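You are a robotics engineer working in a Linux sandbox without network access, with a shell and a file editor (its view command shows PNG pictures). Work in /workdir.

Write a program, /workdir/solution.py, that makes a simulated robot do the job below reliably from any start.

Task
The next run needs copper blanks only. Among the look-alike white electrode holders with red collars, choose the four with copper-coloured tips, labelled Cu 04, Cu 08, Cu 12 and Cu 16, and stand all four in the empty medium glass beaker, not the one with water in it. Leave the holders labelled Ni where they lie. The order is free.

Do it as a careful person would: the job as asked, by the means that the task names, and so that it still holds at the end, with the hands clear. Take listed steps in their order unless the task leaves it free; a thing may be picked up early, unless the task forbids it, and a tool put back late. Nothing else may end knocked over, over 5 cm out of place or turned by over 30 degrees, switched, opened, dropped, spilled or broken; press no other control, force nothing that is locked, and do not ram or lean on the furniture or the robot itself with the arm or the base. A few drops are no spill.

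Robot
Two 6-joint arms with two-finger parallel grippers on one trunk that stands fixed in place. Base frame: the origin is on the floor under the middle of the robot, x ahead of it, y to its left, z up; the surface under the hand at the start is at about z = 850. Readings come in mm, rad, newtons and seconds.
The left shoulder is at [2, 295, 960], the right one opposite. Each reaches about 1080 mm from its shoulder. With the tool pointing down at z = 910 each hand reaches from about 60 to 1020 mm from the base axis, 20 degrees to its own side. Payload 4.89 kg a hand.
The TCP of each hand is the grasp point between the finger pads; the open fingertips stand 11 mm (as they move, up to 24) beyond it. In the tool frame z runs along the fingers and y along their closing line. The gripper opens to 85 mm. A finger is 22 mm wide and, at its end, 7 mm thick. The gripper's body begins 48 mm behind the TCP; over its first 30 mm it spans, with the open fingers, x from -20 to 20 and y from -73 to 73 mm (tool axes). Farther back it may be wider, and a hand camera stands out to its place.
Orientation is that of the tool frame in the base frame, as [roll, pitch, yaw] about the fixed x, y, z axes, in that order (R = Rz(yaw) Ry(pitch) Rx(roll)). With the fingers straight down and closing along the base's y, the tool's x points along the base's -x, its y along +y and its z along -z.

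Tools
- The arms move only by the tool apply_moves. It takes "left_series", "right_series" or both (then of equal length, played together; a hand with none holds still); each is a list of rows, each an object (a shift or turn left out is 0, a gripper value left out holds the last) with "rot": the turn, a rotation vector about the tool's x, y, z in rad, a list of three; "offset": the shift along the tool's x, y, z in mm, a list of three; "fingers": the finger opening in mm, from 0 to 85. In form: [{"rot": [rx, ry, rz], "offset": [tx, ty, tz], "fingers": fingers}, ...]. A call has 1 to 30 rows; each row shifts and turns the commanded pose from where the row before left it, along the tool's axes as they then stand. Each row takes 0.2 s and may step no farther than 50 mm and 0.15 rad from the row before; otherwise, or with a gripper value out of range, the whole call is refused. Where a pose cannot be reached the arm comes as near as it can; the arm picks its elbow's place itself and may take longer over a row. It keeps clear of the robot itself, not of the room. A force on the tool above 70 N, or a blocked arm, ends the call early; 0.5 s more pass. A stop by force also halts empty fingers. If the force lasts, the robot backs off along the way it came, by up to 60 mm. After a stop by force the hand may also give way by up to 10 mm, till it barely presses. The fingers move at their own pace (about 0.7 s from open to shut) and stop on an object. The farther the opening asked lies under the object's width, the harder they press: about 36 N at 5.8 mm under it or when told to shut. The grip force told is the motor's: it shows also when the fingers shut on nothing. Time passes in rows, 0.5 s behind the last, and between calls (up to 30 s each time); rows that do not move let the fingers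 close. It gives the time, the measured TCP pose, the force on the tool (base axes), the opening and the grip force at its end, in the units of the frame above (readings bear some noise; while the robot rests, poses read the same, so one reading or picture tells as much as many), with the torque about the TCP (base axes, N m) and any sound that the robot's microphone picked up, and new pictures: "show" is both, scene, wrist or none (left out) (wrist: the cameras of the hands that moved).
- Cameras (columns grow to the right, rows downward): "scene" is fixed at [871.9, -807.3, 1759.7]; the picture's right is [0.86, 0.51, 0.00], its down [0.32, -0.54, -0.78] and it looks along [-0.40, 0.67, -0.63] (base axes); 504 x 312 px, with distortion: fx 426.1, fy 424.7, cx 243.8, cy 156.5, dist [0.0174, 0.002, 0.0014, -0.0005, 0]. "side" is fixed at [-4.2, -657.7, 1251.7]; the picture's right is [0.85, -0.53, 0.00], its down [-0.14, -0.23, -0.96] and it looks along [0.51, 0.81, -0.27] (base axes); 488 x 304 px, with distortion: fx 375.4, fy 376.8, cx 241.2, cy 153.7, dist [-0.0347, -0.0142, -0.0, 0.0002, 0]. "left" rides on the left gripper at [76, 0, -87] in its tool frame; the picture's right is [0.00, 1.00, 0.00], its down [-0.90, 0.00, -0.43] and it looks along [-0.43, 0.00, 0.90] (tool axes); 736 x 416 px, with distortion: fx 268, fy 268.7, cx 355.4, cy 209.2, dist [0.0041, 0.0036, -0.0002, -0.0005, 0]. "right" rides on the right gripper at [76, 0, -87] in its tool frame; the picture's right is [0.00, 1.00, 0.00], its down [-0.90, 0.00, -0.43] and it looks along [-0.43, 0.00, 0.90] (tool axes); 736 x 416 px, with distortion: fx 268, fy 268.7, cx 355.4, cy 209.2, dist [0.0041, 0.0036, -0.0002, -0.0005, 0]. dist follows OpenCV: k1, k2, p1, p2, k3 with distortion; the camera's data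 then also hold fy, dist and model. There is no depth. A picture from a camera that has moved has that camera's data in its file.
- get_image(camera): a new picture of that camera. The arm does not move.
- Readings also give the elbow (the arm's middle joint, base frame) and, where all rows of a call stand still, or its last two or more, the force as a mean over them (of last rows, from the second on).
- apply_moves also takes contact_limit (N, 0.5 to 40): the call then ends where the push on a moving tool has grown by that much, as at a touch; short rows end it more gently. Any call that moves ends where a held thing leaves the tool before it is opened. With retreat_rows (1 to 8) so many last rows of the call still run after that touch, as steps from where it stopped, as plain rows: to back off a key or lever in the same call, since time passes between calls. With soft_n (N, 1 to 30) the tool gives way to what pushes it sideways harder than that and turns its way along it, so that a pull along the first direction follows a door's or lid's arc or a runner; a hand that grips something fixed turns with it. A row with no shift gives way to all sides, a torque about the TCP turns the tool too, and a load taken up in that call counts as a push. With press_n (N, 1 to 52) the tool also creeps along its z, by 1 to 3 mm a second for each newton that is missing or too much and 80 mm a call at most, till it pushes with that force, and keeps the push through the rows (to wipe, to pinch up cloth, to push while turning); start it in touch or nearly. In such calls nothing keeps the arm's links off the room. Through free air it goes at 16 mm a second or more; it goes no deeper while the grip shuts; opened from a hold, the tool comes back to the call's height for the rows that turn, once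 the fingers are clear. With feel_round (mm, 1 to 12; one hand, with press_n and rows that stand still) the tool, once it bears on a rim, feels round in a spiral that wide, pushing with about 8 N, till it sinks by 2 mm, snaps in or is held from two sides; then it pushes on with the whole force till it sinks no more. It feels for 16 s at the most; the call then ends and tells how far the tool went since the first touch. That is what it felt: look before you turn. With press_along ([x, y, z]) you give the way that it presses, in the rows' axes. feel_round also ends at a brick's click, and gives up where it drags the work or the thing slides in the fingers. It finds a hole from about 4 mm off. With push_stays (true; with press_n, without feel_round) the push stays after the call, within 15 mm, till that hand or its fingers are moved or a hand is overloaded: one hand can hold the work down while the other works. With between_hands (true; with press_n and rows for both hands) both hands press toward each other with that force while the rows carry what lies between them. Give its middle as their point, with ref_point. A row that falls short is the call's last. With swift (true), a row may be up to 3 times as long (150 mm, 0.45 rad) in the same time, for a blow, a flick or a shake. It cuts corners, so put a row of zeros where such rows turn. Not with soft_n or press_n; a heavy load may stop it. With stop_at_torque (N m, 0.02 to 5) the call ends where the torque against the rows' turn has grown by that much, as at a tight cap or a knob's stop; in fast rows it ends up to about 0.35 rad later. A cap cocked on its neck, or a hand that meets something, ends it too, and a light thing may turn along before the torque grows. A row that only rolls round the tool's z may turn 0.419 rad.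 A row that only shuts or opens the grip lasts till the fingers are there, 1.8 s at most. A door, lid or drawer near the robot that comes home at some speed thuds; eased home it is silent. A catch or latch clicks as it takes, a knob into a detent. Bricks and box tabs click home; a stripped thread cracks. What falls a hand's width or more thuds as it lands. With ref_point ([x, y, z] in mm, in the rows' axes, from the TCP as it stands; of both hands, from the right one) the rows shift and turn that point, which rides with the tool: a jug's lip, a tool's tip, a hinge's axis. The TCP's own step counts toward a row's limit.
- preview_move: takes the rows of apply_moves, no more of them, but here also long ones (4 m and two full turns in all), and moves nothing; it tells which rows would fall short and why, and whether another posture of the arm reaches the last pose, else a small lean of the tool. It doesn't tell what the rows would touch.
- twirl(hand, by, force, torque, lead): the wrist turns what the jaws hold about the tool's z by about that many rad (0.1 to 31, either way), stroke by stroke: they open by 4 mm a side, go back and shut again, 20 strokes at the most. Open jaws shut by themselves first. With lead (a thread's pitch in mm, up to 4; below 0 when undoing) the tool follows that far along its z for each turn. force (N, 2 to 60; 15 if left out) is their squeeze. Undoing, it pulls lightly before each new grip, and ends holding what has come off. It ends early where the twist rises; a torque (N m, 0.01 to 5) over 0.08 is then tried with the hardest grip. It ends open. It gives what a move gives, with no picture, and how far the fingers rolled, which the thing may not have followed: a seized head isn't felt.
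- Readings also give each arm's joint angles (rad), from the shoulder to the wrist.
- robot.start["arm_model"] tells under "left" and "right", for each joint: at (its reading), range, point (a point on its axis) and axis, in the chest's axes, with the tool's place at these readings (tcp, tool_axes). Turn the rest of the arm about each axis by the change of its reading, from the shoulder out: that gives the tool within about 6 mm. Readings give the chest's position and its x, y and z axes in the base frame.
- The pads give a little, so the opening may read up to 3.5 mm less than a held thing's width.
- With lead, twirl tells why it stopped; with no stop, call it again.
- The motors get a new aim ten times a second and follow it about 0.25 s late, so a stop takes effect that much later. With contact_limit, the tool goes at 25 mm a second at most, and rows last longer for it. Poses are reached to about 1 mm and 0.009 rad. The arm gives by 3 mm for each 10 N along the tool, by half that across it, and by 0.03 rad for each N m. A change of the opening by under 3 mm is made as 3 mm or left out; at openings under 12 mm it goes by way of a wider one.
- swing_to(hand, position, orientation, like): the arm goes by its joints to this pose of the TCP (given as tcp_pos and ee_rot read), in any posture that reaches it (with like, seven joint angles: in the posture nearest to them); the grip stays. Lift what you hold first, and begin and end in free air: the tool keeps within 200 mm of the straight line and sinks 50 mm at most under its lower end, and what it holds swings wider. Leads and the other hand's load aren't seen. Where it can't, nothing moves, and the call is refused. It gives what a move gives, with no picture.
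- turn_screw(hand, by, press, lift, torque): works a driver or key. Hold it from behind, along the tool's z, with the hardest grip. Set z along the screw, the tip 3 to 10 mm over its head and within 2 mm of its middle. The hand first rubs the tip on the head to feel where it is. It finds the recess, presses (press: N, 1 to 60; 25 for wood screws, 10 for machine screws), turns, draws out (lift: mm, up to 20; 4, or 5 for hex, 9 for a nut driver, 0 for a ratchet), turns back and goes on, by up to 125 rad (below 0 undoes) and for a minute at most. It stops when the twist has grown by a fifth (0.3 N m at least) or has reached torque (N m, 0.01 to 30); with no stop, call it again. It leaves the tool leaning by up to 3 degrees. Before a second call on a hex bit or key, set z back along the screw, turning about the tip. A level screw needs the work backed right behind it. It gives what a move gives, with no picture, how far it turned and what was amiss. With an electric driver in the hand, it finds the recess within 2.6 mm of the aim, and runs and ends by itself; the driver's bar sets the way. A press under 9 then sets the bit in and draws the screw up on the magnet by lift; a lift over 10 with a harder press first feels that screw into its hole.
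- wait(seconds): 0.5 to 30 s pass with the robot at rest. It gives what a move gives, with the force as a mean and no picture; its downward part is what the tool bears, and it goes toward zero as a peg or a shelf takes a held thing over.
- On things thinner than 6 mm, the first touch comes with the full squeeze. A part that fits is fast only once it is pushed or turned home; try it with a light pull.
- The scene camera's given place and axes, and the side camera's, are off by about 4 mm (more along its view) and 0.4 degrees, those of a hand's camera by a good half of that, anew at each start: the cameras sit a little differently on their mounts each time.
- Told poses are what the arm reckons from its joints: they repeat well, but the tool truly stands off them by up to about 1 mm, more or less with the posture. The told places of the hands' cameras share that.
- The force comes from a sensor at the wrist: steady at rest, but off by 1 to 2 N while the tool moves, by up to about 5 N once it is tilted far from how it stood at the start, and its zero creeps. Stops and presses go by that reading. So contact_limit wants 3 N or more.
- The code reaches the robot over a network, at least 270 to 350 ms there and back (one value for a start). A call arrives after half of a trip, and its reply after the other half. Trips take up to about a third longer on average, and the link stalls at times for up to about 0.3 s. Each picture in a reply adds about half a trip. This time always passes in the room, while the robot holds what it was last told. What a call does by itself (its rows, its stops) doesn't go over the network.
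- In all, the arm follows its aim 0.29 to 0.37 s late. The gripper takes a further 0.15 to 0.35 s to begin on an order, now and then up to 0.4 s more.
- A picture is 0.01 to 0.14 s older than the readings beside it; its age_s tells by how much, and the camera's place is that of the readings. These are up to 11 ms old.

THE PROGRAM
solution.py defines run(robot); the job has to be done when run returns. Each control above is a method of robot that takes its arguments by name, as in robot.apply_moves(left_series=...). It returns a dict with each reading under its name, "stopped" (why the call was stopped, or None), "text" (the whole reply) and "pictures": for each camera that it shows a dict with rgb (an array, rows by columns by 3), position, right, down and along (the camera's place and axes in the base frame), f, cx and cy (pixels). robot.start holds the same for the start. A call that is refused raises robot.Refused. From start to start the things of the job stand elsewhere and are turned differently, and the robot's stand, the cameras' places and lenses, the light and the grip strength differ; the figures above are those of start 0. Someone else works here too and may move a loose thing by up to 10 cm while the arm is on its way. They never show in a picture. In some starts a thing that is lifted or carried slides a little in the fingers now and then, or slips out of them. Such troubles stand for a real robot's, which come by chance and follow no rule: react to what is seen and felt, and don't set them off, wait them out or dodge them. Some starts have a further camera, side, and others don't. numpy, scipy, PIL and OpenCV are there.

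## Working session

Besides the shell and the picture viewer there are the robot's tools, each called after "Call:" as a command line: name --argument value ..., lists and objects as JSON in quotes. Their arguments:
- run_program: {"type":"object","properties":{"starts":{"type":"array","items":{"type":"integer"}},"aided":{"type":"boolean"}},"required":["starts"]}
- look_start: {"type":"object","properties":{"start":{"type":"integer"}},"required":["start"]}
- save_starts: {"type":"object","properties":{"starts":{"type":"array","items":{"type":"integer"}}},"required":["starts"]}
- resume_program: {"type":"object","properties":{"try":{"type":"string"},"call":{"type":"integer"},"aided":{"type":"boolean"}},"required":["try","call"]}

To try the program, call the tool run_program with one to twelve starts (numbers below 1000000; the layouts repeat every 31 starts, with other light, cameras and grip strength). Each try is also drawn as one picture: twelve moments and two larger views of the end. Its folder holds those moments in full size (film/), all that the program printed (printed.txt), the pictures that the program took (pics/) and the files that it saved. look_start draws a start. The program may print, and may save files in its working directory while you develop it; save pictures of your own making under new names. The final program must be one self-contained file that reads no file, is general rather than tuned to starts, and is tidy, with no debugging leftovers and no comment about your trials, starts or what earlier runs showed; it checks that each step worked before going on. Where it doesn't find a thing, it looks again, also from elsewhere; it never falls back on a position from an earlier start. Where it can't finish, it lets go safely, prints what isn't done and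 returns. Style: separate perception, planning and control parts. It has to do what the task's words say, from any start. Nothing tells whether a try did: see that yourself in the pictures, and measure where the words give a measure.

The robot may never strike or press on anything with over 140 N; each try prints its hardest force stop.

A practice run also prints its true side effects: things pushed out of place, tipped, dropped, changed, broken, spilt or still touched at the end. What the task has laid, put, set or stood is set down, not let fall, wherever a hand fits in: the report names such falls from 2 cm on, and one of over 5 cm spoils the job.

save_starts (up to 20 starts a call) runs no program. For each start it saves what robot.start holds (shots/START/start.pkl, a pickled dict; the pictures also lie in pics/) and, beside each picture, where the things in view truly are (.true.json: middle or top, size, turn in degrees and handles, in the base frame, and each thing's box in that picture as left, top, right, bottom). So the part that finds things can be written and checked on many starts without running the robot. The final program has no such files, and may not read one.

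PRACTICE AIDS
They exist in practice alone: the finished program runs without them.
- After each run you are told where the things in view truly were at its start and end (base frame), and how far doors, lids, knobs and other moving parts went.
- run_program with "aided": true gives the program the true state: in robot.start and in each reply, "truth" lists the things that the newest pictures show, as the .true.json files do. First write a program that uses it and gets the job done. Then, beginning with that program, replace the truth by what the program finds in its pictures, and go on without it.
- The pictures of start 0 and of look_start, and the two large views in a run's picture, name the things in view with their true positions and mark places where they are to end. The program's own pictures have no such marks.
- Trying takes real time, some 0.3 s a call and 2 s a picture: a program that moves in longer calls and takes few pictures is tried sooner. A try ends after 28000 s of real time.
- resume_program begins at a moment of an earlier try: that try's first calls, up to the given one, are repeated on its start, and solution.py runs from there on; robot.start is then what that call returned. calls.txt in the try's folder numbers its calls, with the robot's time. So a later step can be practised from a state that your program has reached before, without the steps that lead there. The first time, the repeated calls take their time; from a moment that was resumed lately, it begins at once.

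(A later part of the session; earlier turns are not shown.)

```bash
cd /workdir; mkdir -p dev view; cat > dev/listing.py <<'E'
import json,glob,pickle,sys
for s in sorted(int(p.split('/')[1]) for p in glob.glob('shots/*')):
    d=pickle.load(open(f'shots/{s}/start.pkl','rb'))
    T={}
    for f in glob.glob(f'shots/{s}/pics/*.true.json'):
        for t in json.load(open(f))['things']:
            T[(t['name'],tuple(t['centre']))]=t
    print('==',s,d['left_tcp_pos'],d['right_tcp_pos'],d['chest position'],{k:(v['rgb'].shape[:2],v['f']) for k,v in d['pictures'].items()})
    for k in sorted(T):
        t=T[k]; print('   ',t['name'],t['centre'],t.get('size'),t.get('yaw'),t.get('tilt'), t.get('corners',''))
E
python3 dev/listing.py
```

```text
== 0 [365.6, 130.0, 1255.3] [451.1, -144.6, 1243.4] [-0.1, -0.1, 960.0] {'scene': ((312, 504), 426.1), 'right': ((416, 736), 268.0), 'left': ((416, 736), 268.0), 'side': ((304, 488), 375.4)}
    electrode holder [371.0, -130.0, 856.0] [15.0, 15.0, 118.0] -90.0 88 
    electrode holder [371.0, 330.0, 856.0] [15.0, 15.0, 118.0] -90.0 88 
    electrode holder [431.0, 190.0, 856.0] [15.0, 15.0, 118.0] -90.0 88 
    electrode holder [660.0, -116.0, 870.0] [15.0, 15.0, 118.0] -90.0 108 
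    electrode holder [660.0, -8.0, 870.0] [15.0, 15.0, 118.0] -90.0 109 
    electrode holder [660.0, 100.0, 870.0] [15.0, 15.0, 118.0] -90.0 109 
    medium beaker [496.0, 49.0, 898.0] [74.0, 72.0, 96.0] 55.0 0 
    paper strip [647.0, -68.0, 850.0] None None None [[676.0, -341.0, 850.0], [677.0, 204.0, 850.0], [619.0, 204.0, 850.0], [618.0, -341.0, 850.0]]
    red crocodile clip [471.0, -221.0, 855.0] [23.0, 11.0, 52.0] 0.0 90 
== 1 [491.7, 269.2, 1193.7] [443.4, -167.5, 1239.9] [-0.1, 0.0, 960.2] {'scene': ((312, 504), 355.5), 'right': ((416, 736), 268.0), 'left': ((416, 736), 268.0), 'side': ((304, 488), 401.2)}
    electrode holder [421.0, -130.0, 856.0] [15.0, 15.0, 118.0] -90.0 88 
    electrode holder [421.0, 330.0, 856.0] [15.0, 15.0, 118.0] -90.0 88 
    electrode holder [481.0, 190.0, 856.0] [15.0, 15.0, 118.0] -90.0 88 
    electrode holder [710.0, -116.0, 870.0] [15.0, 15.0, 118.0] -90.0 108 
    electrode holder [710.0, 100.0, 870.0] [15.0, 15.0, 118.0] -90.0 109 
    green crocodile clip [864.0, 328.0, 998.0] [29.0, 23.0, 49.0] -90.0 0 
    heat knob [761.0, 403.0, 922.0] None None None 
    medium beaker [546.0, -38.0, 898.0] [74.0, 72.0, 96.0] 27.0 0 
    purge tube [864.0, 427.0, 1049.0] None None None [[912.0, 444.0, 1129.0], [912.0, 444.0, 1129.0], [813.0, 397.0, 1029.0], [824.0, 380.0, 1023.0]]
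    purge tube connector [829.0, 380.0, 1019.0] [8.0, 13.0, 12.0] -90.0 0 
    red crocodile clip [521.0, -221.0, 855.0] [23.0, 11.0, 52.0] 0.0 90 
    stirring speed knob [761.0, 357.0, 922.0] None None None 
== 2 [495.5, 262.4, 1179.9] [533.3, -172.0, 1169.6] [-0.2, -0.0, 959.9] {'scene': ((312, 504), 337.7), 'right': ((416, 736), 268.0), 'left': ((416, 736), 268.0), 'side': ((304, 488), 401.2)}
    electrode holder [421.0, -80.0, 856.0] [15.0, 15.0, 118.0] -90.0 88 
    electrode holder [421.0, 380.0, 856.0] [15.0, 15.0, 118.0] -90.0 88 
    electrode holder [481.0, 240.0, 856.0] [15.0, 15.0, 118.0] -90.0 88 
    electrode holder [710.0, -66.0, 870.0] [15.0, 15.0, 118.0] -90.0 108 
    electrode holder [710.0, 42.0, 870.0] [15.0, 15.0, 118.0] -90.0 109 
    electrode holder [710.0, 150.0, 870.0] [15.0, 15.0, 118.0] -90.0 109 
    green crocodile clip [864.0, 378.0, 998.0] [29.0, 23.0, 49.0] -90.0 0 
    heat knob [761.0, 453.0, 922.0] None None None 
    medium beaker [579.0, -42.0, 898.0] [74.0, 72.0, 96.0] 53.0 0 
    paper strip [697.0, -18.0, 850.0] None None None [[726.0, -291.0, 850.0], [727.0, 254.0, 850.0], [669.0, 254.0, 850.0], [668.0, -290.0, 850.0]]
    purge tube [864.0, 478.0, 1049.0] None None None [[912.0, 494.0, 1129.0], [912.0, 494.0, 1129.0], [813.0, 447.0, 1029.0], [824.0, 430.0, 1023.0]]
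    purge tube connector [829.0, 430.0, 1019.0] [8.0, 13.0, 12.0] -90.0 0 
    red crocodile clip [521.0, -171.0, 855.0] [23.0, 11.0, 52.0] 0.0 90 
    red lead [595.0, -362.0, 852.0] None None None [[827.0, -364.0, 868.0], [818.0, -324.0, 858.0], [515.0, -196.0, 855.0], [523.0, -527.0, 852.0]]
    stirring speed knob [761.0, 407.0, 922.0] None None None 
    webcam [739.0, -348.0, 909.0] [76.0, 88.0, 118.0] -90.0 0 
== 3 [499.9, 253.0, 1164.3] [517.7, -215.9, 1200.8] [0.1, -0.0, 960.0] {'scene': ((312, 504), 320.2), 'right': ((416, 736), 268.0), 'left': ((416, 736), 268.0), 'side': ((304, 488), 386.2)}
    cell cap [845.0, 380.0, 1024.0] [36.0, 36.0, 25.0] -90.0 0 
    electrode holder [371.0, -130.0, 856.0] [15.0, 15.0, 118.0] -90.0 88 
    electrode holder [371.0, 330.0, 856.0] [15.0, 15.0, 118.0] -90.0 88 
    electrode holder [431.0, 190.0, 856.0] [15.0, 15.0, 118.0] -90.0 88 
    electrode holder [660.0, -116.0, 870.0] [15.0, 15.0, 118.0] -90.0 108 
    electrode holder [660.0, 100.0, 870.0] [15.0, 15.0, 118.0] -90.0 109 
    green crocodile clip [814.0, 328.0, 998.0] [29.0, 23.0, 49.0] -90.0 0 
    heat knob [711.0, 403.0, 922.0] None None None 
    medium beaker [562.0, 233.0, 898.0] [74.0, 72.0, 96.0] -44.0 0 
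    paper strip [647.0, -68.0, 850.0] None None None [[676.0, -341.0, 850.0], [677.0, 204.0, 850.0], [619.0, 204.0, 850.0], [618.0, -341.0, 850.0]]
    purge tube [814.0, 427.0, 1049.0] None None None [[862.0, 444.0, 1129.0], [862.0, 444.0, 1129.0], [763.0, 397.0, 1029.0], [774.0, 380.0, 1023.0]]
    purge tube connector [779.0, 380.0, 1019.0] [8.0, 13.0, 12.0] -90.0 0 
    red crocodile clip [471.0, -221.0, 855.0] [23.0, 11.0, 52.0] 0.0 90 
    red lead [545.0, -412.0, 852.0] None None None [[777.0, -414.0, 868.0], [768.0, -374.0, 858.0], [465.0, -246.0, 855.0], [473.0, -578.0, 852.0]]
    stirring speed knob [711.0, 357.0, 922.0] None None None 
    webcam [689.0, -398.0, 909.0] [76.0, 88.0, 118.0] -90.0 0 
== 4 [452.1, 143.3, 1213.9] [511.0, -230.6, 1162.4] [0.0, -0.1, 960.0] {'scene': ((312, 504), 409.5), 'right': ((416, 736), 268.0), 'left': ((416, 736), 268.0), 'side': ((304, 488), 401.2)}
    electrode holder [371.0, -180.0, 856.0] [15.0, 15.0, 118.0] -90.0 88 
    electrode holder [371.0, 280.0, 856.0] [15.0, 15.0, 118.0] -90.0 88 
    electrode holder [431.0, 140.0, 856.0] [15.0, 15.0, 118.0] -90.0 88 
    electrode holder [660.0, -166.0, 870.0] [15.0, 15.0, 118.0] -90.0 108 
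    electrode holder [660.0, -58.0, 870.0] [15.0, 15.0, 118.0] -90.0 109 
    electrode holder [660.0, 50.0, 870.0] [15.0, 15.0, 118.0] -90.0 109 
    green crocodile clip [814.0, 278.0, 998.0] [29.0, 23.0, 49.0] -90.0 0 
    heat knob [711.0, 353.0, 922.0] None None None 
    medium beaker [501.0, -98.0, 898.0] [74.0, 72.0, 96.0] -132.0 0 
    paper strip [647.0, -118.0, 850.0] None None None [[676.0, -391.0, 850.0], [677.0, 154.0, 850.0], [619.0, 154.0, 850.0], [618.0, -391.0, 850.0]]
    paper strip [771.0, -130.0, 850.0] None None None [[798.0, -403.0, 850.0], [799.0, 142.0, 850.0], [745.0, 142.0, 850.0], [744.0, -403.0, 850.0]]
    purge tube connector [779.0, 330.0, 1019.0] [8.0, 13.0, 12.0] -90.0 0 
    red crocodile clip [471.0, -271.0, 855.0] [23.0, 11.0, 52.0] 0.0 90 
    red lead [545.0, -462.0, 852.0] None None None [[777.0, -464.0, 868.0], [768.0, -424.0, 858.0], [465.0, -296.0, 855.0], [473.0, -628.0, 852.0]]
    stirring speed knob [711.0, 307.0, 922.0] None None None 
    webcam [689.0, -448.0, 909.0] [76.0, 88.0, 118.0] -90.0 0 
== 5 [419.7, 221.3, 1251.0] [458.1, -123.4, 1230.1] [-0.1, 0.0, 959.9] {'scene': ((312, 504), 351.6), 'right': ((416, 736), 268.0), 'left': ((416, 736), 268.0), 'side': ((304, 488), 351.5)}
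    electrode holder [371.0, -80.0, 856.0] [15.0, 15.0, 118.0] -90.0 88 
    electrode holder [371.0, 380.0, 856.0] [15.0, 15.0, 118.0] -90.0 88 
    electrode holder [431.0, 240.0, 856.0] [15.0, 15.0, 118.0] -90.0 88 
    electrode holder [660.0, -66.0, 870.0] [15.0, 15.0, 118.0] -90.0 108 
    electrode holder [660.0, 42.0, 870.0] [15.0, 15.0, 118.0] -90.0 109 
    electrode holder [660.0, 150.0, 870.0] [15.0, 15.0, 118.0] -90.0 109 
    medium beaker [550.0, 182.0, 898.0] [74.0, 72.0, 96.0] 0.0 0 
    paper strip [647.0, -18.0, 850.0] None None None [[676.0, -291.0, 850.0], [677.0, 254.0, 850.0], [619.0, 254.0, 850.0], [618.0, -291.0, 850.0]]
    red crocodile clip [471.0, -171.0, 855.0] [23.0, 11.0, 52.0] 0.0 90 
    webcam [689.0, -348.0, 909.0] [76.0, 88.0, 118.0] -90.0 0 
== 6 [369.9, 118.7, 1245.7] [475.7, -295.7, 1236.3] [0.0, 0.0, 960.1] {'scene': ((312, 504), 413.6), 'right': ((416, 736), 268.0), 'left': ((416, 736), 268.0), 'side': ((304, 488), 369.4)}
    electrode holder [371.0, -180.0, 856.0] [15.0, 15.0, 118.0] -90.0 88 
    electrode holder [371.0, 280.0, 856.0] [15.0, 15.0, 118.0] -90.0 88 
    electrode holder [431.0, 140.0, 856.0] [15.0, 15.0, 118.0] -90.0 88 
    electrode holder [660.0, -166.0, 870.0] [15.0, 15.0, 118.0] -90.0 108 
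    electrode holder [660.0, 50.0, 870.0] [15.0, 15.0, 118.0] -90.0 109 
    medium beaker [498.0, -16.0, 898.0] [74.0, 72.0, 96.0] -4.0 0 
    red crocodile clip [471.0, -271.0, 855.0] [23.0, 11.0, 52.0] 0.0 90 
    red lead [545.0, -462.0, 852.0] None None None [[777.0, -464.0, 868.0], [768.0, -424.0, 858.0], [465.0, -296.0, 855.0], [473.0, -627.0, 852.0]]
    webcam [689.0, -448.0, 909.0] [76.0, 88.0, 118.0] -90.0 0 
== 7 [458.1, 124.0, 1201.4] [466.6, -310.7, 1237.6] [0.1, -0.2, 960.2] {'scene': ((312, 504), 340.0), 'right': ((416, 736), 268.0), 'left': ((416, 736), 268.0), 'side': ((304, 488), 401.2)}
    electrode holder [421.0, -180.0, 856.0] [15.0, 15.0, 118.0] -90.0 88 
    electrode holder [421.0, 280.0, 856.0] [15.0, 15.0, 118.0] -90.0 88 
    electrode holder [481.0, 140.0, 856.0] [15.0, 15.0, 118.0] -90.0 88 
    electrode holder [710.0, -166.0, 870.0] [15.0, 15.0, 118.0] -90.0 108 
    electrode holder [710.0, 50.0, 870.0] [15.0, 15.0, 118.0] -90.0 109 
    medium beaker [547.0, -135.0, 898.0] [74.0, 72.0, 96.0] -104.0 0 
    red crocodile clip [521.0, -271.0, 855.0] [23.0, 11.0, 52.0] 0.0 90 
    red lead [595.0, -462.0, 852.0] None None None [[827.0, -464.0, 868.0], [818.0, -424.0, 858.0], [515.0, -296.0, 855.0], [523.0, -627.0, 852.0]]
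    webcam [739.0, -448.0, 909.0] [76.0, 88.0, 118.0] -90.0 0 
== 8 [518.0, 214.6, 1177.8] [531.4, -303.3, 1171.6] [0.1, -0.1, 960.1] {'scene': ((312, 504), 426.1), 'right': ((416, 736), 268.0), 'left': ((416, 736), 268.0), 'side': ((304, 488), 401.2)}
    cell cap [845.0, 330.0, 1024.0] [36.0, 36.0, 25.0] -90.0 0 
    electrode holder [371.0, -180.0, 856.0] [15.0, 15.0, 118.0] -90.0 88 
    electrode holder [371.0, 280.0, 856.0] [15.0, 15.0, 118.0] -90.0 88 
    electrode holder [431.0, 140.0, 856.0] [15.0, 15.0, 118.0] -90.0 88 
    electrode holder [660.0, -166.0, 870.0] [15.0, 15.0, 118.0] -90.0 108 
    electrode holder [660.0, 50.0, 870.0] [15.0, 15.0, 118.0] -90.0 109 
    green crocodile clip [814.0, 278.0, 998.0] [29.0, 23.0, 49.0] -90.0 0 
    heat knob [711.0, 353.0, 922.0] None None None 
    medium beaker [496.0, -80.0, 898.0] [74.0, 72.0, 96.0] 56.0 0 
    paper strip [647.0, -118.0, 850.0] None None None [[676.0, -391.0, 850.0], [677.0, 154.0, 850.0], [619.0, 154.0, 850.0], [618.0, -391.0, 850.0]]
    purge tube [814.0, 377.0, 1049.0] None None None [[862.0, 394.0, 1129.0], [862.0, 394.0, 1129.0], [763.0, 347.0, 1029.0], [774.0, 330.0, 1023.0]]
    purge tube connector [779.0, 330.0, 1019.0] [8.0, 13.0, 12.0] -90.0 0 
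    red crocodile clip [471.0, -271.0, 855.0] [23.0, 11.0, 52.0] 0.0 90 
    red lead [545.0, -462.0, 852.0] None None None [[777.0, -464.0, 868.0], [768.0, -424.0, 858.0], [465.0, -296.0, 855.0], [473.0, -628.0, 852.0]]
    stirring speed knob [711.0, 307.0, 922.0] None None None 
    webcam [689.0, -448.0, 909.0] [76.0, 88.0, 118.0] -90.0 0 
== 9 [528.1, 187.4, 1199.9] [509.2, -234.6, 1175.7] [0.1, 0.1, 960.2] {'scene': ((312, 504), 334.6), 'right': ((416, 736), 268.0), 'left': ((416, 736), 268.0), 'side': ((304, 488), 386.0)}
    cell cap [845.0, 380.0, 1024.0] [36.0, 36.0, 25.0] -90.0 0 
    electrode holder [371.0, -130.0, 856.0] [15.0, 15.0, 118.0] -90.0 88 
    electrode holder [371.0, 330.0, 856.0] [15.0, 15.0, 118.0] -90.0 88 
    electrode holder [431.0, 190.0, 856.0] [15.0, 15.0, 118.0] -90.0 88 
    electrode holder [660.0, -116.0, 870.0] [15.0, 15.0, 118.0] -90.0 108 
    electrode holder [660.0, -8.0, 870.0] [15.0, 15.0, 118.0] -90.0 109 
    electrode holder [660.0, 100.0, 870.0] [15.0, 15.0, 118.0] -90.0 109 
    green crocodile clip [814.0, 328.0, 998.0] [29.0, 23.0, 49.0] -90.0 0 
    heat knob [711.0, 403.0, 922.0] None None None 
    medium beaker [513.0, -78.0, 898.0] [74.0, 72.0, 96.0] 82.0 0 
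    paper strip [647.0, -68.0, 850.0] None None None [[676.0, -341.0, 850.0], [677.0, 204.0, 850.0], [619.0, 204.0, 850.0], [618.0, -341.0, 850.0]]
    purge tube [814.0, 427.0, 1049.0] None None None [[862.0, 444.0, 1129.0], [862.0, 444.0, 1129.0], [763.0, 397.0, 1029.0], [774.0, 380.0, 1023.0]]
    red crocodile clip [471.0, -221.0, 855.0] [23.0, 11.0, 52.0] 0.0 90 
    red lead [545.0, -412.0, 852.0] None None None [[777.0, -414.0, 868.0], [768.0, -374.0, 858.0], [465.0, -246.0, 855.0], [473.0, -578.0, 852.0]]
    stirring speed knob [711.0, 357.0, 922.0] None None None 
    webcam [689.0, -398.0, 909.0] [76.0, 88.0, 118.0] -90.0 0 
== 10 [486.8, 277.5, 1233.2] [518.7, -210.7, 1216.5] [-0.1, -0.0, 960.0] {'scene': ((312, 504), 426.1), 'right': ((416, 736), 268.0), 'left': ((416, 736), 268.0), 'side': ((304, 488), 401.2)}
    cell cap [845.0, 380.0, 1024.0] [36.0, 36.0, 25.0] -90.0 0 
    electrode holder [371.0, -130.0, 856.0] [15.0, 15.0, 118.0] -90.0 88 
    electrode holder [371.0, 330.0, 856.0] [15.0, 15.0, 118.0] -90.0 88 
    electrode holder [431.0, 190.0, 856.0] [15.0, 15.0, 118.0] -90.0 88 
    electrode holder [660.0, -116.0, 870.0] [15.0, 15.0, 118.0] -90.0 108 
    electrode holder [660.0, 100.0, 870.0] [15.0, 15.0, 118.0] -90.0 109 
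    green crocodile clip [814.0, 328.0, 998.0] [29.0, 23.0, 49.0] -90.0 0 
    heat knob [711.0, 403.0, 922.0] None None None 
    medium beaker [490.0, 7.0, 898.0] [74.0, 72.0, 96.0] 33.0 0 
    paper strip [647.0, -68.0, 850.0] None None None [[676.0, -341.0, 850.0], [677.0, 204.0, 850.0], [619.0, 204.0, 850.0], [618.0, -341.0, 850.0]]
    purge tube [814.0, 427.0, 1049.0] None None None [[862.0, 444.0, 1129.0], [862.0, 444.0, 1129.0], [763.0, 397.0, 1029.0], [774.0, 380.0, 1023.0]]
    purge tube connector [779.0, 380.0, 1019.0] [8.0, 13.0, 12.0] -90.0 0 
    red crocodile clip [471.0, -221.0, 855.0] [23.0, 11.0, 52.0] 0.0 90 
    red lead [545.0, -412.0, 852.0] None None None [[777.0, -414.0, 868.0], [768.0, -374.0, 858.0], [465.0, -246.0, 855.0], [473.0, -578.0, 852.0]]
    stirring speed knob [711.0, 357.0, 922.0] None None None 
    webcam [689.0, -398.0, 909.0] [76.0, 88.0, 118.0] -90.0 0 
== 11 [507.3, 237.5, 1172.5] [525.2, -195.8, 1192.5] [-0.1, 0.1, 960.0] {'scene': ((312, 504), 335.5), 'right': ((416, 736), 268.0), 'left': ((416, 736), 268.0), 'side': ((304, 488), 375.5)}
    cell cap [845.0, 380.0, 1024.0] [36.0, 36.0, 25.0] -90.0 0 
    electrode holder [371.0, -130.0, 856.0] [15.0, 15.0, 118.0] -90.0 88 
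    electrode holder [371.0, 330.0, 856.0] [15.0, 15.0, 118.0] -90.0 88 
    electrode holder [431.0, 190.0, 856.0] [15.0, 15.0, 118.0] -90.0 88 
    electrode holder [660.0, -116.0, 870.0] [15.0, 15.0, 118.0] -90.0 108 
    electrode holder [660.0, -8.0, 870.0] [15.0, 15.0, 118.0] -90.0 109 
    electrode holder [660.0, 100.0, 870.0] [15.0, 15.0, 118.0] -90.0 109 
    green crocodile clip [814.0, 328.0, 998.0] [29.0, 23.0, 49.0] -90.0 0 
    heat knob [711.0, 403.0, 922.0] None None None 
    medium beaker [505.0, 92.0, 898.0] [74.0, 72.0, 96.0] -116.0 0 
    paper strip [647.0, -68.0, 850.0] None None None [[676.0, -341.0, 850.0], [677.0, 204.0, 850.0], [619.0, 204.0, 850.0], [618.0, -341.0, 850.0]]
    purge tube [814.0, 427.0, 1049.0] None None None [[862.0, 444.0, 1129.0], [862.0, 444.0, 1129.0], [763.0, 397.0, 1029.0], [774.0, 380.0, 1023.0]]
    purge tube connector [779.0, 380.0, 1019.0] [8.0, 13.0, 12.0] -90.0 0 
    red crocodile clip [471.0, -221.0, 855.0] [23.0, 11.0, 52.0] 0.0 90 
    stirring speed knob [711.0, 357.0, 922.0] None None None 
    webcam [689.0, -398.0, 909.0] [76.0, 88.0, 118.0] -90.0 0 
== 12 [452.6, 142.2, 1241.1] [500.7, -253.0, 1211.5] [0.3, 0.0, 959.9] {'scene': ((312, 504), 426.1), 'right': ((416, 736), 268.0), 'left': ((416, 736), 268.0), 'side': ((304, 488), 401.2)}
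    electrode holder [371.0, -180.0, 856.0] [15.0, 15.0, 118.0] -90.0 88 
    electrode holder [371.0, 280.0, 856.0] [15.0, 15.0, 118.0] -90.0 88 
    electrode holder [431.0, 140.0, 856.0] [15.0, 15.0, 118.0] -90.0 88 
    electrode holder [660.0, -166.0, 870.0] [15.0, 15.0, 118.0] -90.0 108 
    electrode holder [660.0, -58.0, 870.0] [15.0, 15.0, 118.0] -90.0 109 
    electrode holder [660.0, 50.0, 870.0] [15.0, 15.0, 118.0] -90.0 109 
    medium beaker [471.0, -54.0, 898.0] [74.0, 72.0, 96.0] 56.0 0 
    paper strip [647.0, -118.0, 850.0] None None None [[676.0, -391.0, 850.0], [677.0, 154.0, 850.0], [619.0, 154.0, 850.0], [618.0, -391.0, 850.0]]
    purge tube connector [779.0, 330.0, 1019.0] [8.0, 13.0, 12.0] -90.0 0 
    red crocodile clip [471.0, -271.0, 855.0] [23.0, 11.0, 52.0] 0.0 90 
    red lead [545.0, -462.0, 852.0] None None None [[777.0, -464.0, 868.0], [768.0, -424.0, 858.0], [465.0, -296.0, 855.0], [473.0, -628.0, 852.0]]
    stirring speed knob [711.0, 307.0, 922.0] None None None 
    webcam [689.0, -448.0, 909.0] [76.0, 88.0, 118.0] -90.0 0 
== 13 [510.3, 232.7, 1212.5] [546.6, -249.5, 1186.8] [-0.1, -0.2, 960.1] {'scene': ((312, 504), 339.7), 'right': ((416, 736), 268.0), 'left': ((416, 736), 268.0), 'side': ((304, 488), 385.1)}
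    cell cap [845.0, 380.0, 1024.0] [36.0, 36.0, 25.0] -90.0 0 
    electrode holder [371.0, -130.0, 856.0] [15.0, 15.0, 118.0] -90.0 88 
    electrode holder [371.0, 330.0, 856.0] [15.0, 15.0, 118.0] -90.0 88 
    electrode holder [431.0, 190.0, 856.0] [15.0, 15.0, 118.0] -90.0 88 
    electrode holder [660.0, -116.0, 870.0] [15.0, 15.0, 118.0] -90.0 108 
    electrode holder [660.0, 100.0, 870.0] [15.0, 15.0, 118.0] -90.0 109 
    green crocodile clip [814.0, 328.0, 998.0] [29.0, 23.0, 49.0] -90.0 0 
    heat knob [711.0, 403.0, 922.0] None None None 
    medium beaker [532.0, 68.0, 898.0] [74.0, 72.0, 96.0] 143.0 0 
    paper strip [647.0, -68.0, 850.0] None None None [[676.0, -341.0, 850.0], [677.0, 204.0, 850.0], [619.0, 204.0, 850.0], [618.0, -341.0, 850.0]]
    purge tube [814.0, 427.0, 1049.0] None None None [[862.0, 444.0, 1129.0], [862.0, 444.0, 1129.0], [763.0, 397.0, 1029.0], [774.0, 380.0, 1023.0]]
    purge tube connector [779.0, 380.0, 1019.0] [8.0, 13.0, 12.0] -90.0 0 
    red crocodile clip [471.0, -221.0, 855.0] [23.0, 11.0, 52.0] 0.0 90 
    red lead [545.0, -412.0, 852.0] None None None [[777.0, -414.0, 868.0], [768.0, -374.0, 858.0], [465.0, -246.0, 855.0], [473.0, -578.0, 852.0]]
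    stirring speed knob [711.0, 357.0, 922.0] None None None 
    webcam [689.0, -398.0, 909.0] [76.0, 88.0, 118.0] -90.0 0 
== 14 [513.8, 223.7, 1163.5] [488.2, -275.4, 1239.1] [0.1, 0.1, 959.9] {'scene': ((312, 504), 412.5), 'right': ((416, 736), 268.0), 'left': ((416, 736), 268.0), 'side': ((304, 488), 401.2)}
    cell cap [845.0, 330.0, 1024.0] [36.0, 36.0, 25.0] -90.0 0 
    electrode holder [371.0, -180.0, 856.0] [15.0, 15.0, 118.0] -90.0 88 
    electrode holder [371.0, 280.0, 856.0] [15.0, 15.0, 118.0] -90.0 88 
    electrode holder [431.0, 140.0, 856.0] [15.0, 15.0, 118.0] -90.0 88 
    electrode holder [660.0, -166.0, 870.0] [15.0, 15.0, 118.0] -90.0 108 
    electrode holder [660.0, 50.0, 870.0] [15.0, 15.0, 118.0] -90.0 109 
    glass cell [858.0, 323.0, 988.0] [78.0, 162.0, 85.0] -90.0 0 
    green crocodile clip [814.0, 278.0, 998.0] [29.0, 23.0, 49.0] -90.0 0 
    heat knob [711.0, 353.0, 922.0] None None None 
    medium beaker [485.0, -60.0, 898.0] [74.0, 72.0, 96.0] 137.0 0 
    purge tube [814.0, 377.0, 1049.0] None None None [[862.0, 394.0, 1129.0], [862.0, 394.0, 1129.0], [763.0, 347.0, 1029.0], [774.0, 330.0, 1023.0]]
    purge tube connector [779.0, 330.0, 1019.0] [8.0, 13.0, 12.0] -90.0 0 
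    red crocodile clip [471.0, -271.0, 855.0] [23.0, 11.0, 52.0] 0.0 90 
    stirring speed knob [711.0, 307.0, 922.0] None None None 
    vent tube [850.0, 412.0, 1042.0] None None None [[845.0, 372.0, 1006.0], [848.0, 430.0, 1016.0], [847.0, 430.0, 1007.0], [845.0, 372.0, 1006.0]]
    vent tube connector [845.0, 367.0, 1004.0] [13.0, 8.0, 10.0] -90.0 0 
== 15 [440.5, 174.4, 1259.0] [368.9, -120.6, 1263.3] [0.2, 0.1, 959.9] {'scene': ((312, 504), 397.2), 'right': ((416, 736), 268.0), 'left': ((416, 736), 268.0), 'side': ((304, 488), 401.2)}
    electrode holder [421.0, -130.0, 856.0] [15.0, 15.0, 118.0] -90.0 88 
    electrode holder [421.0, 330.0, 856.0] [15.0, 15.0, 118.0] -90.0 88 
    electrode holder [481.0, 190.0, 856.0] [15.0, 15.0, 118.0] -90.0 88 
    electrode holder [710.0, -116.0, 870.0] [15.0, 15.0, 118.0] -90.0 108 
    electrode holder [710.0, 100.0, 870.0] [15.0, 15.0, 118.0] -90.0 109 
    medium beaker [506.0, 127.0, 898.0] [74.0, 72.0, 96.0] -81.0 0 
    red crocodile clip [521.0, -221.0, 855.0] [23.0, 11.0, 52.0] 0.0 90 
== 16 [485.5, 280.8, 1255.1] [534.2, -168.3, 1165.4] [0.1, -0.2, 960.1] {'scene': ((312, 504), 379.4), 'right': ((416, 736), 268.0), 'left': ((416, 736), 268.0), 'side': ((304, 488), 384.9)}
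    electrode holder [421.0, -80.0, 856.0] [15.0, 15.0, 118.0] -90.0 88 
    electrode holder [421.0, 380.0, 856.0] [15.0, 15.0, 118.0] -90.0 88 
    electrode holder [481.0, 240.0, 856.0] [15.0, 15.0, 118.0] -90.0 88 
    electrode holder [710.0, -66.0, 870.0] [15.0, 15.0, 118.0] -90.0 108 
    electrode holder [710.0, 42.0, 870.0] [15.0, 15.0, 118.0] -90.0 109 
    electrode holder [710.0, 150.0, 870.0] [15.0, 15.0, 118.0] -90.0 109 
    medium beaker [539.0, -11.0, 898.0] [74.0, 72.0, 96.0] 88.0 0 
    paper strip [697.0, -18.0, 850.0] None None None [[726.0, -291.0, 850.0], [727.0, 254.0, 850.0], [669.0, 254.0, 850.0], [668.0, -290.0, 850.0]]
    paper strip [821.0, -30.0, 850.0] None None None [[848.0, -302.0, 850.0], [849.0, 242.0, 850.0], [795.0, 242.0, 850.0], [794.0, -302.0, 850.0]]
    purge tube connector [829.0, 430.0, 1019.0] [8.0, 13.0, 12.0] -90.0 0 
    red crocodile clip [521.0, -171.0, 855.0] [23.0, 11.0, 52.0] 0.0 90 
    red lead [595.0, -362.0, 852.0] None None None [[827.0, -364.0, 868.0], [818.0, -324.0, 858.0], [515.0, -196.0, 855.0], [523.0, -527.0, 852.0]]
    webcam [739.0, -348.0, 909.0] [76.0, 88.0, 118.0] -90.0 0 
== 17 [453.9, 137.3, 1223.8] [529.7, -182.3, 1170.9] [-0.0, 0.0, 960.1] {'scene': ((312, 504), 324.4), 'right': ((416, 736), 268.0), 'left': ((416, 736), 268.0), 'side': ((304, 488), 390.1)}
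    electrode holder [371.0, -180.0, 856.0] [15.0, 15.0, 118.0] -90.0 88 
    electrode holder [371.0, 280.0, 856.0] [15.0, 15.0, 118.0] -90.0 88 
    electrode holder [431.0, 140.0, 856.0] [15.0, 15.0, 118.0] -90.0 88 
    electrode holder [660.0, -166.0, 870.0] [15.0, 15.0, 118.0] -90.0 108 
    electrode holder [660.0, -58.0, 870.0] [15.0, 15.0, 118.0] -90.0 109 
    electrode holder [660.0, 50.0, 870.0] [15.0, 15.0, 118.0] -90.0 109 
    electrode holder [839.0, -118.0, 870.0] [15.0, 15.0, 118.0] 90.0 90 
    medium beaker [579.0, 135.0, 898.0] [74.0, 72.0, 96.0] -92.0 0 
    paper strip [647.0, -118.0, 850.0] None None None [[676.0, -390.0, 850.0], [676.0, 154.0, 850.0], [618.0, 154.0, 850.0], [618.0, -390.0, 850.0]]
    paper strip [771.0, -130.0, 850.0] None None None [[798.0, -402.0, 850.0], [799.0, 142.0, 850.0], [745.0, 142.0, 850.0], [744.0, -402.0, 850.0]]
    purge tube connector [779.0, 330.0, 1019.0] [8.0, 13.0, 12.0] -90.0 0 
    red crocodile clip [471.0, -271.0, 855.0] [23.0, 11.0, 52.0] 0.0 90 
    red lead [545.0, -462.0, 852.0] None None None [[777.0, -464.0, 868.0], [768.0, -424.0, 858.0], [465.0, -296.0, 855.0], [473.0, -627.0, 852.0]]
    stirring speed knob [711.0, 307.0, 922.0] None None None 
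    webcam [689.0, -448.0, 909.0] [76.0, 88.0, 118.0] -90.0 0 
== 18 [459.7, 119.4, 1214.4] [492.7, -267.4, 1240.9] [-0.0, 0.1, 960.1] {'scene': ((312, 504), 377.6), 'right': ((416, 736), 268.0), 'left': ((416, 736), 268.0), 'side': ((304, 488), 390.9)}
    electrode holder [371.0, -180.0, 856.0] [15.0, 15.0, 118.0] -90.0 88 
    electrode holder [371.0, 280.0, 856.0] [15.0, 15.0, 118.0] -90.0 88 
    electrode holder [431.0, 140.0, 856.0] [15.0, 15.0, 118.0] -90.0 88 
    electrode holder [660.0, -166.0, 870.0] [15.0, 15.0, 118.0] -90.0 108 
    electrode holder [660.0, -58.0, 870.0] [15.0, 15.0, 118.0] -90.0 109 
    electrode holder [660.0, 50.0, 870.0] [15.0, 15.0, 118.0] -90.0 109 
    green crocodile clip [814.0, 278.0, 998.0] [29.0, 23.0, 49.0] -90.0 0 
    medium beaker [488.0, -3.0, 898.0] [74.0, 72.0, 96.0] -14.0 0 
    paper strip [647.0, -118.0, 850.0] None None None [[676.0, -391.0, 850.0], [677.0, 154.0, 850.0], [619.0, 154.0, 850.0], [618.0, -391.0, 850.0]]
    purge tube connector [779.0, 330.0, 1019.0] [8.0, 13.0, 12.0] -90.0 0 
    red crocodile clip [471.0, -271.0, 855.0] [23.0, 11.0, 52.0] 0.0 90 
    red lead [545.0, -462.0, 852.0] None None None [[777.0, -464.0, 868.0], [768.0, -424.0, 858.0], [465.0, -296.0, 855.0], [473.0, -628.0, 852.0]]
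    stirring speed knob [711.0, 307.0, 922.0] None None None 
    webcam [689.0, -448.0, 909.0] [76.0, 88.0, 118.0] -90.0 0 
== 19 [417.3, 226.1, 1259.9] [534.6, -167.9, 1166.0] [-0.1, -0.1, 960.2] {'scene': ((312, 504), 400.6), 'right': ((416, 736), 268.0), 'left': ((416, 736), 268.0), 'side': ((304, 488), 401.2)}
    electrode holder [371.0, -130.0, 856.0] [15.0, 15.0, 118.0] -90.0 88 
    electrode holder [371.0, 330.0, 856.0] [15.0, 15.0, 118.0] -90.0 88 
    electrode holder [431.0, 190.0, 856.0] [15.0, 15.0, 118.0] -90.0 88 
    electrode holder [660.0, -116.0, 870.0] [15.0, 15.0, 118.0] -90.0 108 
    electrode holder [660.0, -8.0, 870.0] [15.0, 15.0, 118.0] -90.0 109 
    electrode holder [660.0, 100.0, 870.0] [15.0, 15.0, 118.0] -90.0 109 
    electrode holder [839.0, -68.0, 870.0] [15.0, 15.0, 118.0] 90.0 90 
    medium beaker [514.0, 3.0, 898.0] [74.0, 72.0, 96.0] 170.0 0 
    paper strip [647.0, -68.0, 850.0] None None None [[676.0, -341.0, 850.0], [677.0, 204.0, 850.0], [619.0, 204.0, 850.0], [618.0, -340.0, 850.0]]
    paper strip [771.0, -80.0, 850.0] None None None [[798.0, -352.0, 850.0], [799.0, 192.0, 850.0], [745.0, 192.0, 850.0], [744.0, -352.0, 850.0]]
    red crocodile clip [471.0, -221.0, 855.0] [23.0, 11.0, 52.0] 0.0 90 
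    red lead [545.0, -412.0, 852.0] None None None [[777.0, -414.0, 868.0], [768.0, -374.0, 858.0], [465.0, -246.0, 855.0], [473.0, -577.0, 852.0]]
    webcam [689.0, -398.0, 909.0] [76.0, 88.0, 118.0] -90.0 0 
```

```bash
cd /workdir; python3 -c "
import cv2,numpy as np
for n,rng in enumerate([range(0,6),range(6,12)]):
    ims=[]
    for s in rng:
        im=cv2.imread(f'shots/{s}/pics/000_right.png'); im=cv2.resize(im,(800,int(800*im.shape[0]/im.shape[1])),interpolation=cv2.INTER_CUBIC)
        c=np.zeros((500,800,3),np.uint8); h=min(500,im.shape[0]); c[:h]=im[:h]; ims.append(c)
    cv2.imwrite(f'view/m{n}.png',np.vstack([np.hstack(ims[i:i+2]) for i in (0,2,4)]))
"
```

```text
(no output)
```

View /workdir/view/m0.png

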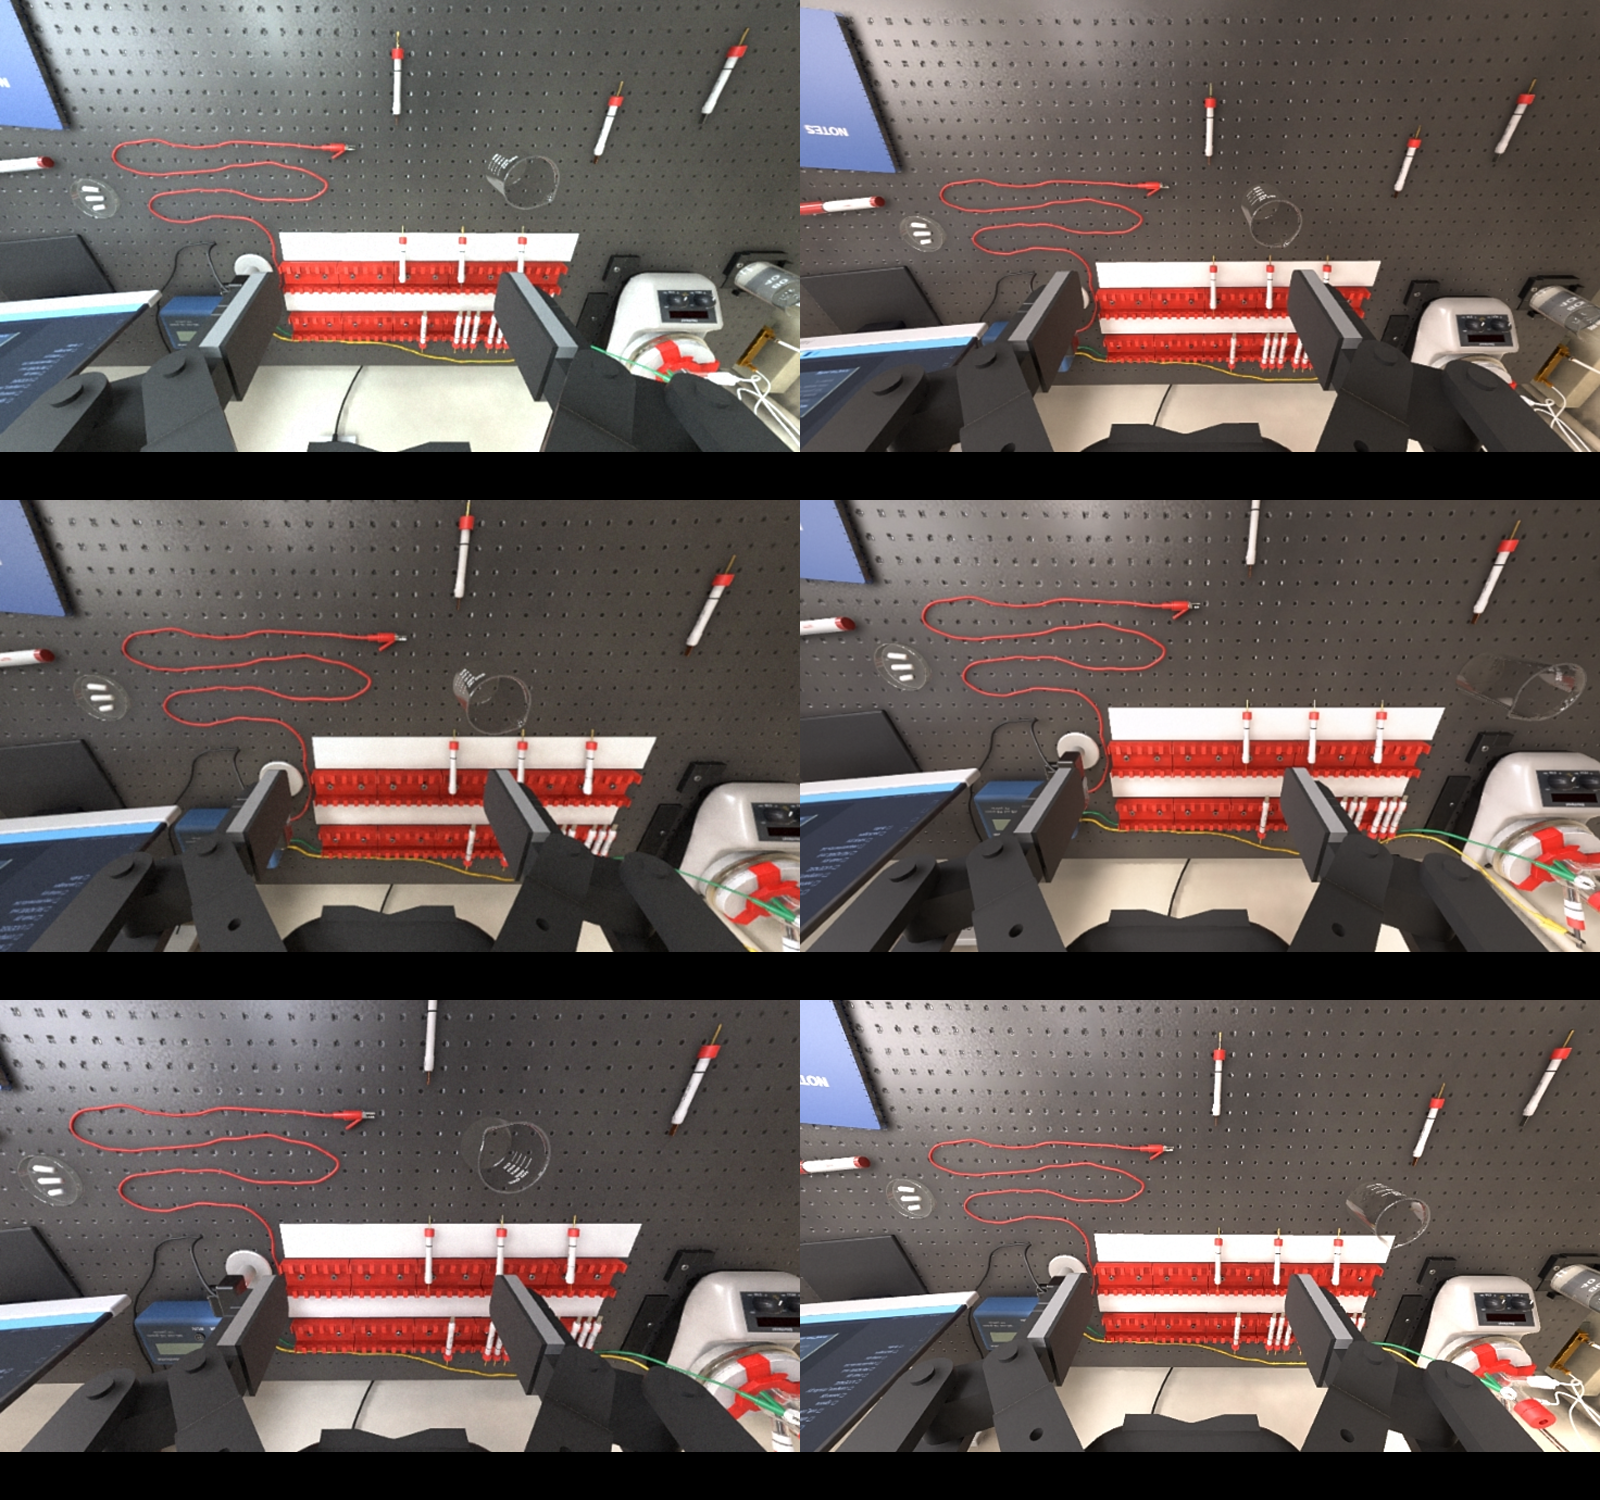

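```bash
cd /workdir; cat > dev/lib0.py <<'E'
import numpy as np, cv2, pickle
from scipy.spatial.transform import Rotation as Rot
DOWN=np.array([[-1.,0,0],[0,1,0],[0,0,-1]])
def Rz(a): return Rot.from_euler('z',a,degrees=True).as_matrix()
def Ry(a): return Rot.from_euler('y',a,degrees=True).as_matrix()
def Rx(a): return Rot.from_euler('x',a,degrees=True).as_matrix()
class Bot:
    def __init__(s,robot):
        s.r=robot; s.last=robot.start; s.n=0
    def pose(s,h):
        return np.array(s.last[h+'_tcp_pos'],float),Rot.from_euler('xyz',s.last[h+'_ee_rot']).as_matrix()
    def rows(s,h,p,R,step=40,rstep=0.14,fingers=None):
        p0,R0=s.pose(h); p=np.array(p,float)
        rv=Rot.from_matrix(R0.T@R).as_rotvec()
        n=max(1,int(np.ceil(max(np.linalg.norm(p-p0)/step,np.linalg.norm(rv)/rstep))))
        rows=[];Rc=R0
        for i in range(n):
            row={'rot':(rv/n).tolist(),'offset':(Rc.T@(p-p0)/n).tolist()}
            if fingers is not None: row['fingers']=fingers
            rows.append(row); Rc=Rc@Rot.from_rotvec(rv/n).as_matrix()
        return rows
    def move(s,h,p,R,step=40,fingers=None,rstep=0.14,**kw):
        rows=s.rows(h,p,R,step,rstep,fingers)
        for i in range(0,len(rows),30):
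            s.last=s.r.apply_moves(**{h+'_series':rows[i:i+30]},**kw)
            if s.last['stopped']: print('STOP',s.last['stopped']); break
        p1,R1=s.pose(h)
        print(h,'->',np.round(p,1),'err',np.round(p1-p,1),round(np.degrees(Rot.from_matrix(R1.T@R).magnitude()),2),'t',s.last['time'],'F',s.last[h+'_force'],'w',s.last[h+'_grip_width'],'q',s.last[h+'_joint angles'])
        return s.last
    def grip(s,h,w):
        s.last=s.r.apply_moves(**{h+'_series':[{'fingers':w}]})
        print(h,'grip',w,s.last[h+'_grip_width'],s.last[h+'_gripper_force'],s.last[h+'_force'])
    def pic(s,cam,name=None):
        r=s.r.get_image(camera=cam); P=r['pictures'][cam]
        s.n+=1
        P['truth']=r.get('truth'); P['read']={k:v for k,v in s.last.items() if k not in('pictures','truth','arm_model')}
        pickle.dump(P,open(f'p_{s.n:03d}_{name or cam}.pkl','wb'))
        return P
E
cat dev/lib0.py > solution.py; cat >> solution.py <<'E'
def run(robot):
    b=Bot(robot)
    b.move('right',[400,-350,1150],DOWN); print(b.last['text'])
    for (x,y,z) in [(371,330,920),(431,190,920),(431,190,1000),(496,49,1000),(496,49,1100),(660,100,1000),(690,100,940),(690,-8,940),(690,-116,940),(800,-60,960),(820,20,940),(820,100,940),(820,100,1050)]:
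        p,_=b.pose('left')
        if p[2]>z+20: b.move('left',[x,y,p[2]],DOWN)
        b.move('left',[x,y,z],DOWN); b.pic('left')
    r=robot.get_image(camera='scene'); print(r['text']); print(r.keys())
E
```

```text
(no output)
```

Call:
run_program --starts '[0]' --aided true

```text
start 0: the program ran to its end; ended at 39 s after 32 calls; force stops 0; side effects: none; picture: runs/002_start0/film.png
truly, at the start (base frame, mm): electrode holder middle [431.0, 190.0, 856.0], turned -90.0 degrees; medium beaker middle [496.0, 49.0, 898.0], turned 55.0 degrees; electrode holder middle [371.0, -130.0, 856.0], turned -90.0 degrees; electrode holder middle [660.0, 100.0, 870.0], turned -90.0 degrees; electrode holder middle [660.0, -116.0, 870.0], turned -90.0 degrees; red crocodile clip middle [471.0, -221.0, 855.0], turned 0.0 degrees; paper strip middle [647.0, -68.0, 850.0], its own corners [[619.0, 204.0, 850.0], [618.0, -341.0, 850.0], [676.0, -341.0, 850.0], [677.0, 204.0, 850.0]], 100% lying open; electrode holder middle [371.0, 330.0, 856.0], turned -90.0 degrees; electrode holder middle [660.0, -8.0, 870.0], turned -90.0 degrees
truly, at the end (base frame, mm): electrode holder middle [431.0, 190.0, 856.0], turned -90.0 degrees; medium beaker middle [496.0, 49.0, 898.0], turned 55.0 degrees; electrode holder middle [371.0, -130.0, 856.0], turned -90.0 degrees; electrode holder middle [660.0, 100.0, 870.0], turned -90.0 degrees; electrode holder middle [660.0, -116.0, 870.0], turned -90.0 degrees; electrode holder middle [839.0, 92.0, 870.0], turned 90.0 degrees; electrode holder middle [839.0, 109.0, 870.0], turned -90.0 degrees; electrode holder middle [839.0, 73.0, 870.0], turned -90.0 degrees; electrode holder middle [839.0, 146.0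, 870.0], turned 90.0 degrees; electrode holder middle [839.0, 39.0, 870.0], turned 90.0 degrees; electrode holder middle [839.0, 164.0, 870.0], turned 90.0 degrees; electrode holder middle [839.0, 20.0, 870.0], turned -90.0 degrees; electrode holder middle [839.0, 180.0, 870.0], turned -90.0 degrees; electrode holder middle [839.0, 3.0, 870.0], turned 90.0 degrees; yellow lead middle [906.0, 1.0, 867.0]; green lead middle [863.0, -29.0, 865.0]
truly, parts that move: stirring speed knob turns from 0 (shut) to 280 (open) degrees: 0 at the start, 0 to 0 on the way, 0 at the end; heat knob turns from 0 (shut) to 280 (open) degrees: 0 at the start, 0 to 0 on the way, 0 at the end
s allow a turn about the tool's z of: [3.142, -2.793]
chest position: [-0.1, -0.1, 960.0]
chest axes: [[1.0, -0.0001, 0.0], [0.0001, 1.0, 0.0], [0.0, 0.0, 1.0]]
left -> [ 371.   330.  1255.3] err [-0.4  0.3  0.1] 0.21 t 4.1 F [-0.1, 0.0, -0.3] w 85.3 q [-0.15, -0.41, 0.0, 1.595, 1.185, 1.567, -0.15]
left -> [371 330 920] err [-0.4  1.1 -0.4] 0.23 t 6.9 F [-0.3, -0.1, 0.2] w 85.3 q [-0.148, -0.344, 0.0, 2.445, 2.098, 1.571, -0.148]
left -> [431 190 920] err [-0.1 -0.1 -0.7] 0.38 t 9.1 F [-0.1, 0.6, 0.0] w 85.3 q [0.246, -0.014, 0.0, 2.19, 2.176, 1.578, 0.248]
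left -> [ 431  190 1000] err [0.2 0.4 0.7] 0.26 t 11.2 F [-0.2, 0.1, -0.7] w 85.3 q [0.243, -0.122, 0.0, 2.056, 1.937, 1.573, 0.244]
left -> [ 496   49 1000] err [-0.8 -0.4  0.1] 0.21 t 13.3 F [-0.2, 0.2, -0.2] w 85.3 q [0.468, 0.209, 0.0, 1.709, 1.916, 1.567, 0.469]
left -> [ 496   49 1100] err [0.8 0.7 0.3] 0.42 t 15.3 F [0.1, 0.1, -0.4] w 85.3 q [0.464, 0.155, 0.0, 1.513, 1.669, 1.564, 0.466]
left -> [ 660.   100.  1100.3] err [ 0.5 -0.7  0.7] 0.25 t 17.7 F [0.3, 0.3, -0.5] w 85.3 q [0.291, 0.422, 0.0, 1.161, 1.588, 1.569, 0.293]
left -> [ 660  100 1000] err [-0.8  0.7  0. ] 0.51 t 19.3 F [-0.1, 0.0, 0.1] w 85.3 q [0.293, 0.456, 0.0, 1.372, 1.827, 1.576, 0.286]
left -> [ 690.  100. 1000.] err [0.7 0.1 0.4] 0.31 t 20.9 F [-0.2, 0.1, -0.3] w 85.3 q [0.279, 0.525, 0.0, 1.264, 1.784, 1.571, 0.279]
left -> [690 100 940] err [-0.7 -0.4 -1.1] 0.15 t 22.2 F [-0.3, -0.2, -0.2] w 85.3 q [0.279, 0.562, 0.0, 1.372, 1.936, 1.569, 0.279]
left -> [690  -8 940] err [ 0.1 -0.6  0.3] 0.26 t 24.2 F [0.2, 0.3, -0.9] w 85.3 q [0.422, 0.695, 0.0, 1.147, 1.843, 1.574, 0.422]
left -> [ 690 -116  940] err [0.1 0.8 1. ] 0.32 t 27.1 F [0.1, 0.5, -0.3] w 85.3 q [0.539, 0.878, 0.0, 0.817, 1.693, 1.566, 0.541]
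left -> [800 -60 960] err [ 0.2 -0.6  0.5] 0.23 t 30.1 F [0.2, 0.1, 0.0] w 85.3 q [0.424, 1.126, 0.0, 0.291, 1.421, 1.573, 0.424]
left -> [820.   20.  960.5] err [-0.3  0.1 -0.4] 0.22 t 32.1 F [0.2, 0.3, -0.4] w 85.3 q [0.328, 0.998, 0.0, 0.541, 1.536, 1.574, 0.328]
left -> [820  20 940] err [ 0.8  0.2 -0.5] 0.24 t 34.0 F [-0.3, 0.2, -0.3] w 85.3 q [0.326, 0.997, 0.0, 0.599, 1.595, 1.567, 0.326]
left -> [820 100 940] err [-0.4  0.5  0.1] 0.38 t 35.8 F [-0.2, 0.0, -0.2] w 85.3 q [0.232, 0.867, 0.0, 0.838, 1.707, 1.564, 0.232]
left -> [ 820  100 1050] err [ 0.1 -0.7  0.1] 0.51 t 37.9 F [0.2, -0.1, -0.2] w 85.3 q [0.239, 0.878, 0.0, 0.538, 1.414, 1.58, 0.237]
taken
dict_keys(['stopped', 'text', 'taken', 'truth', 'pictures'])
```

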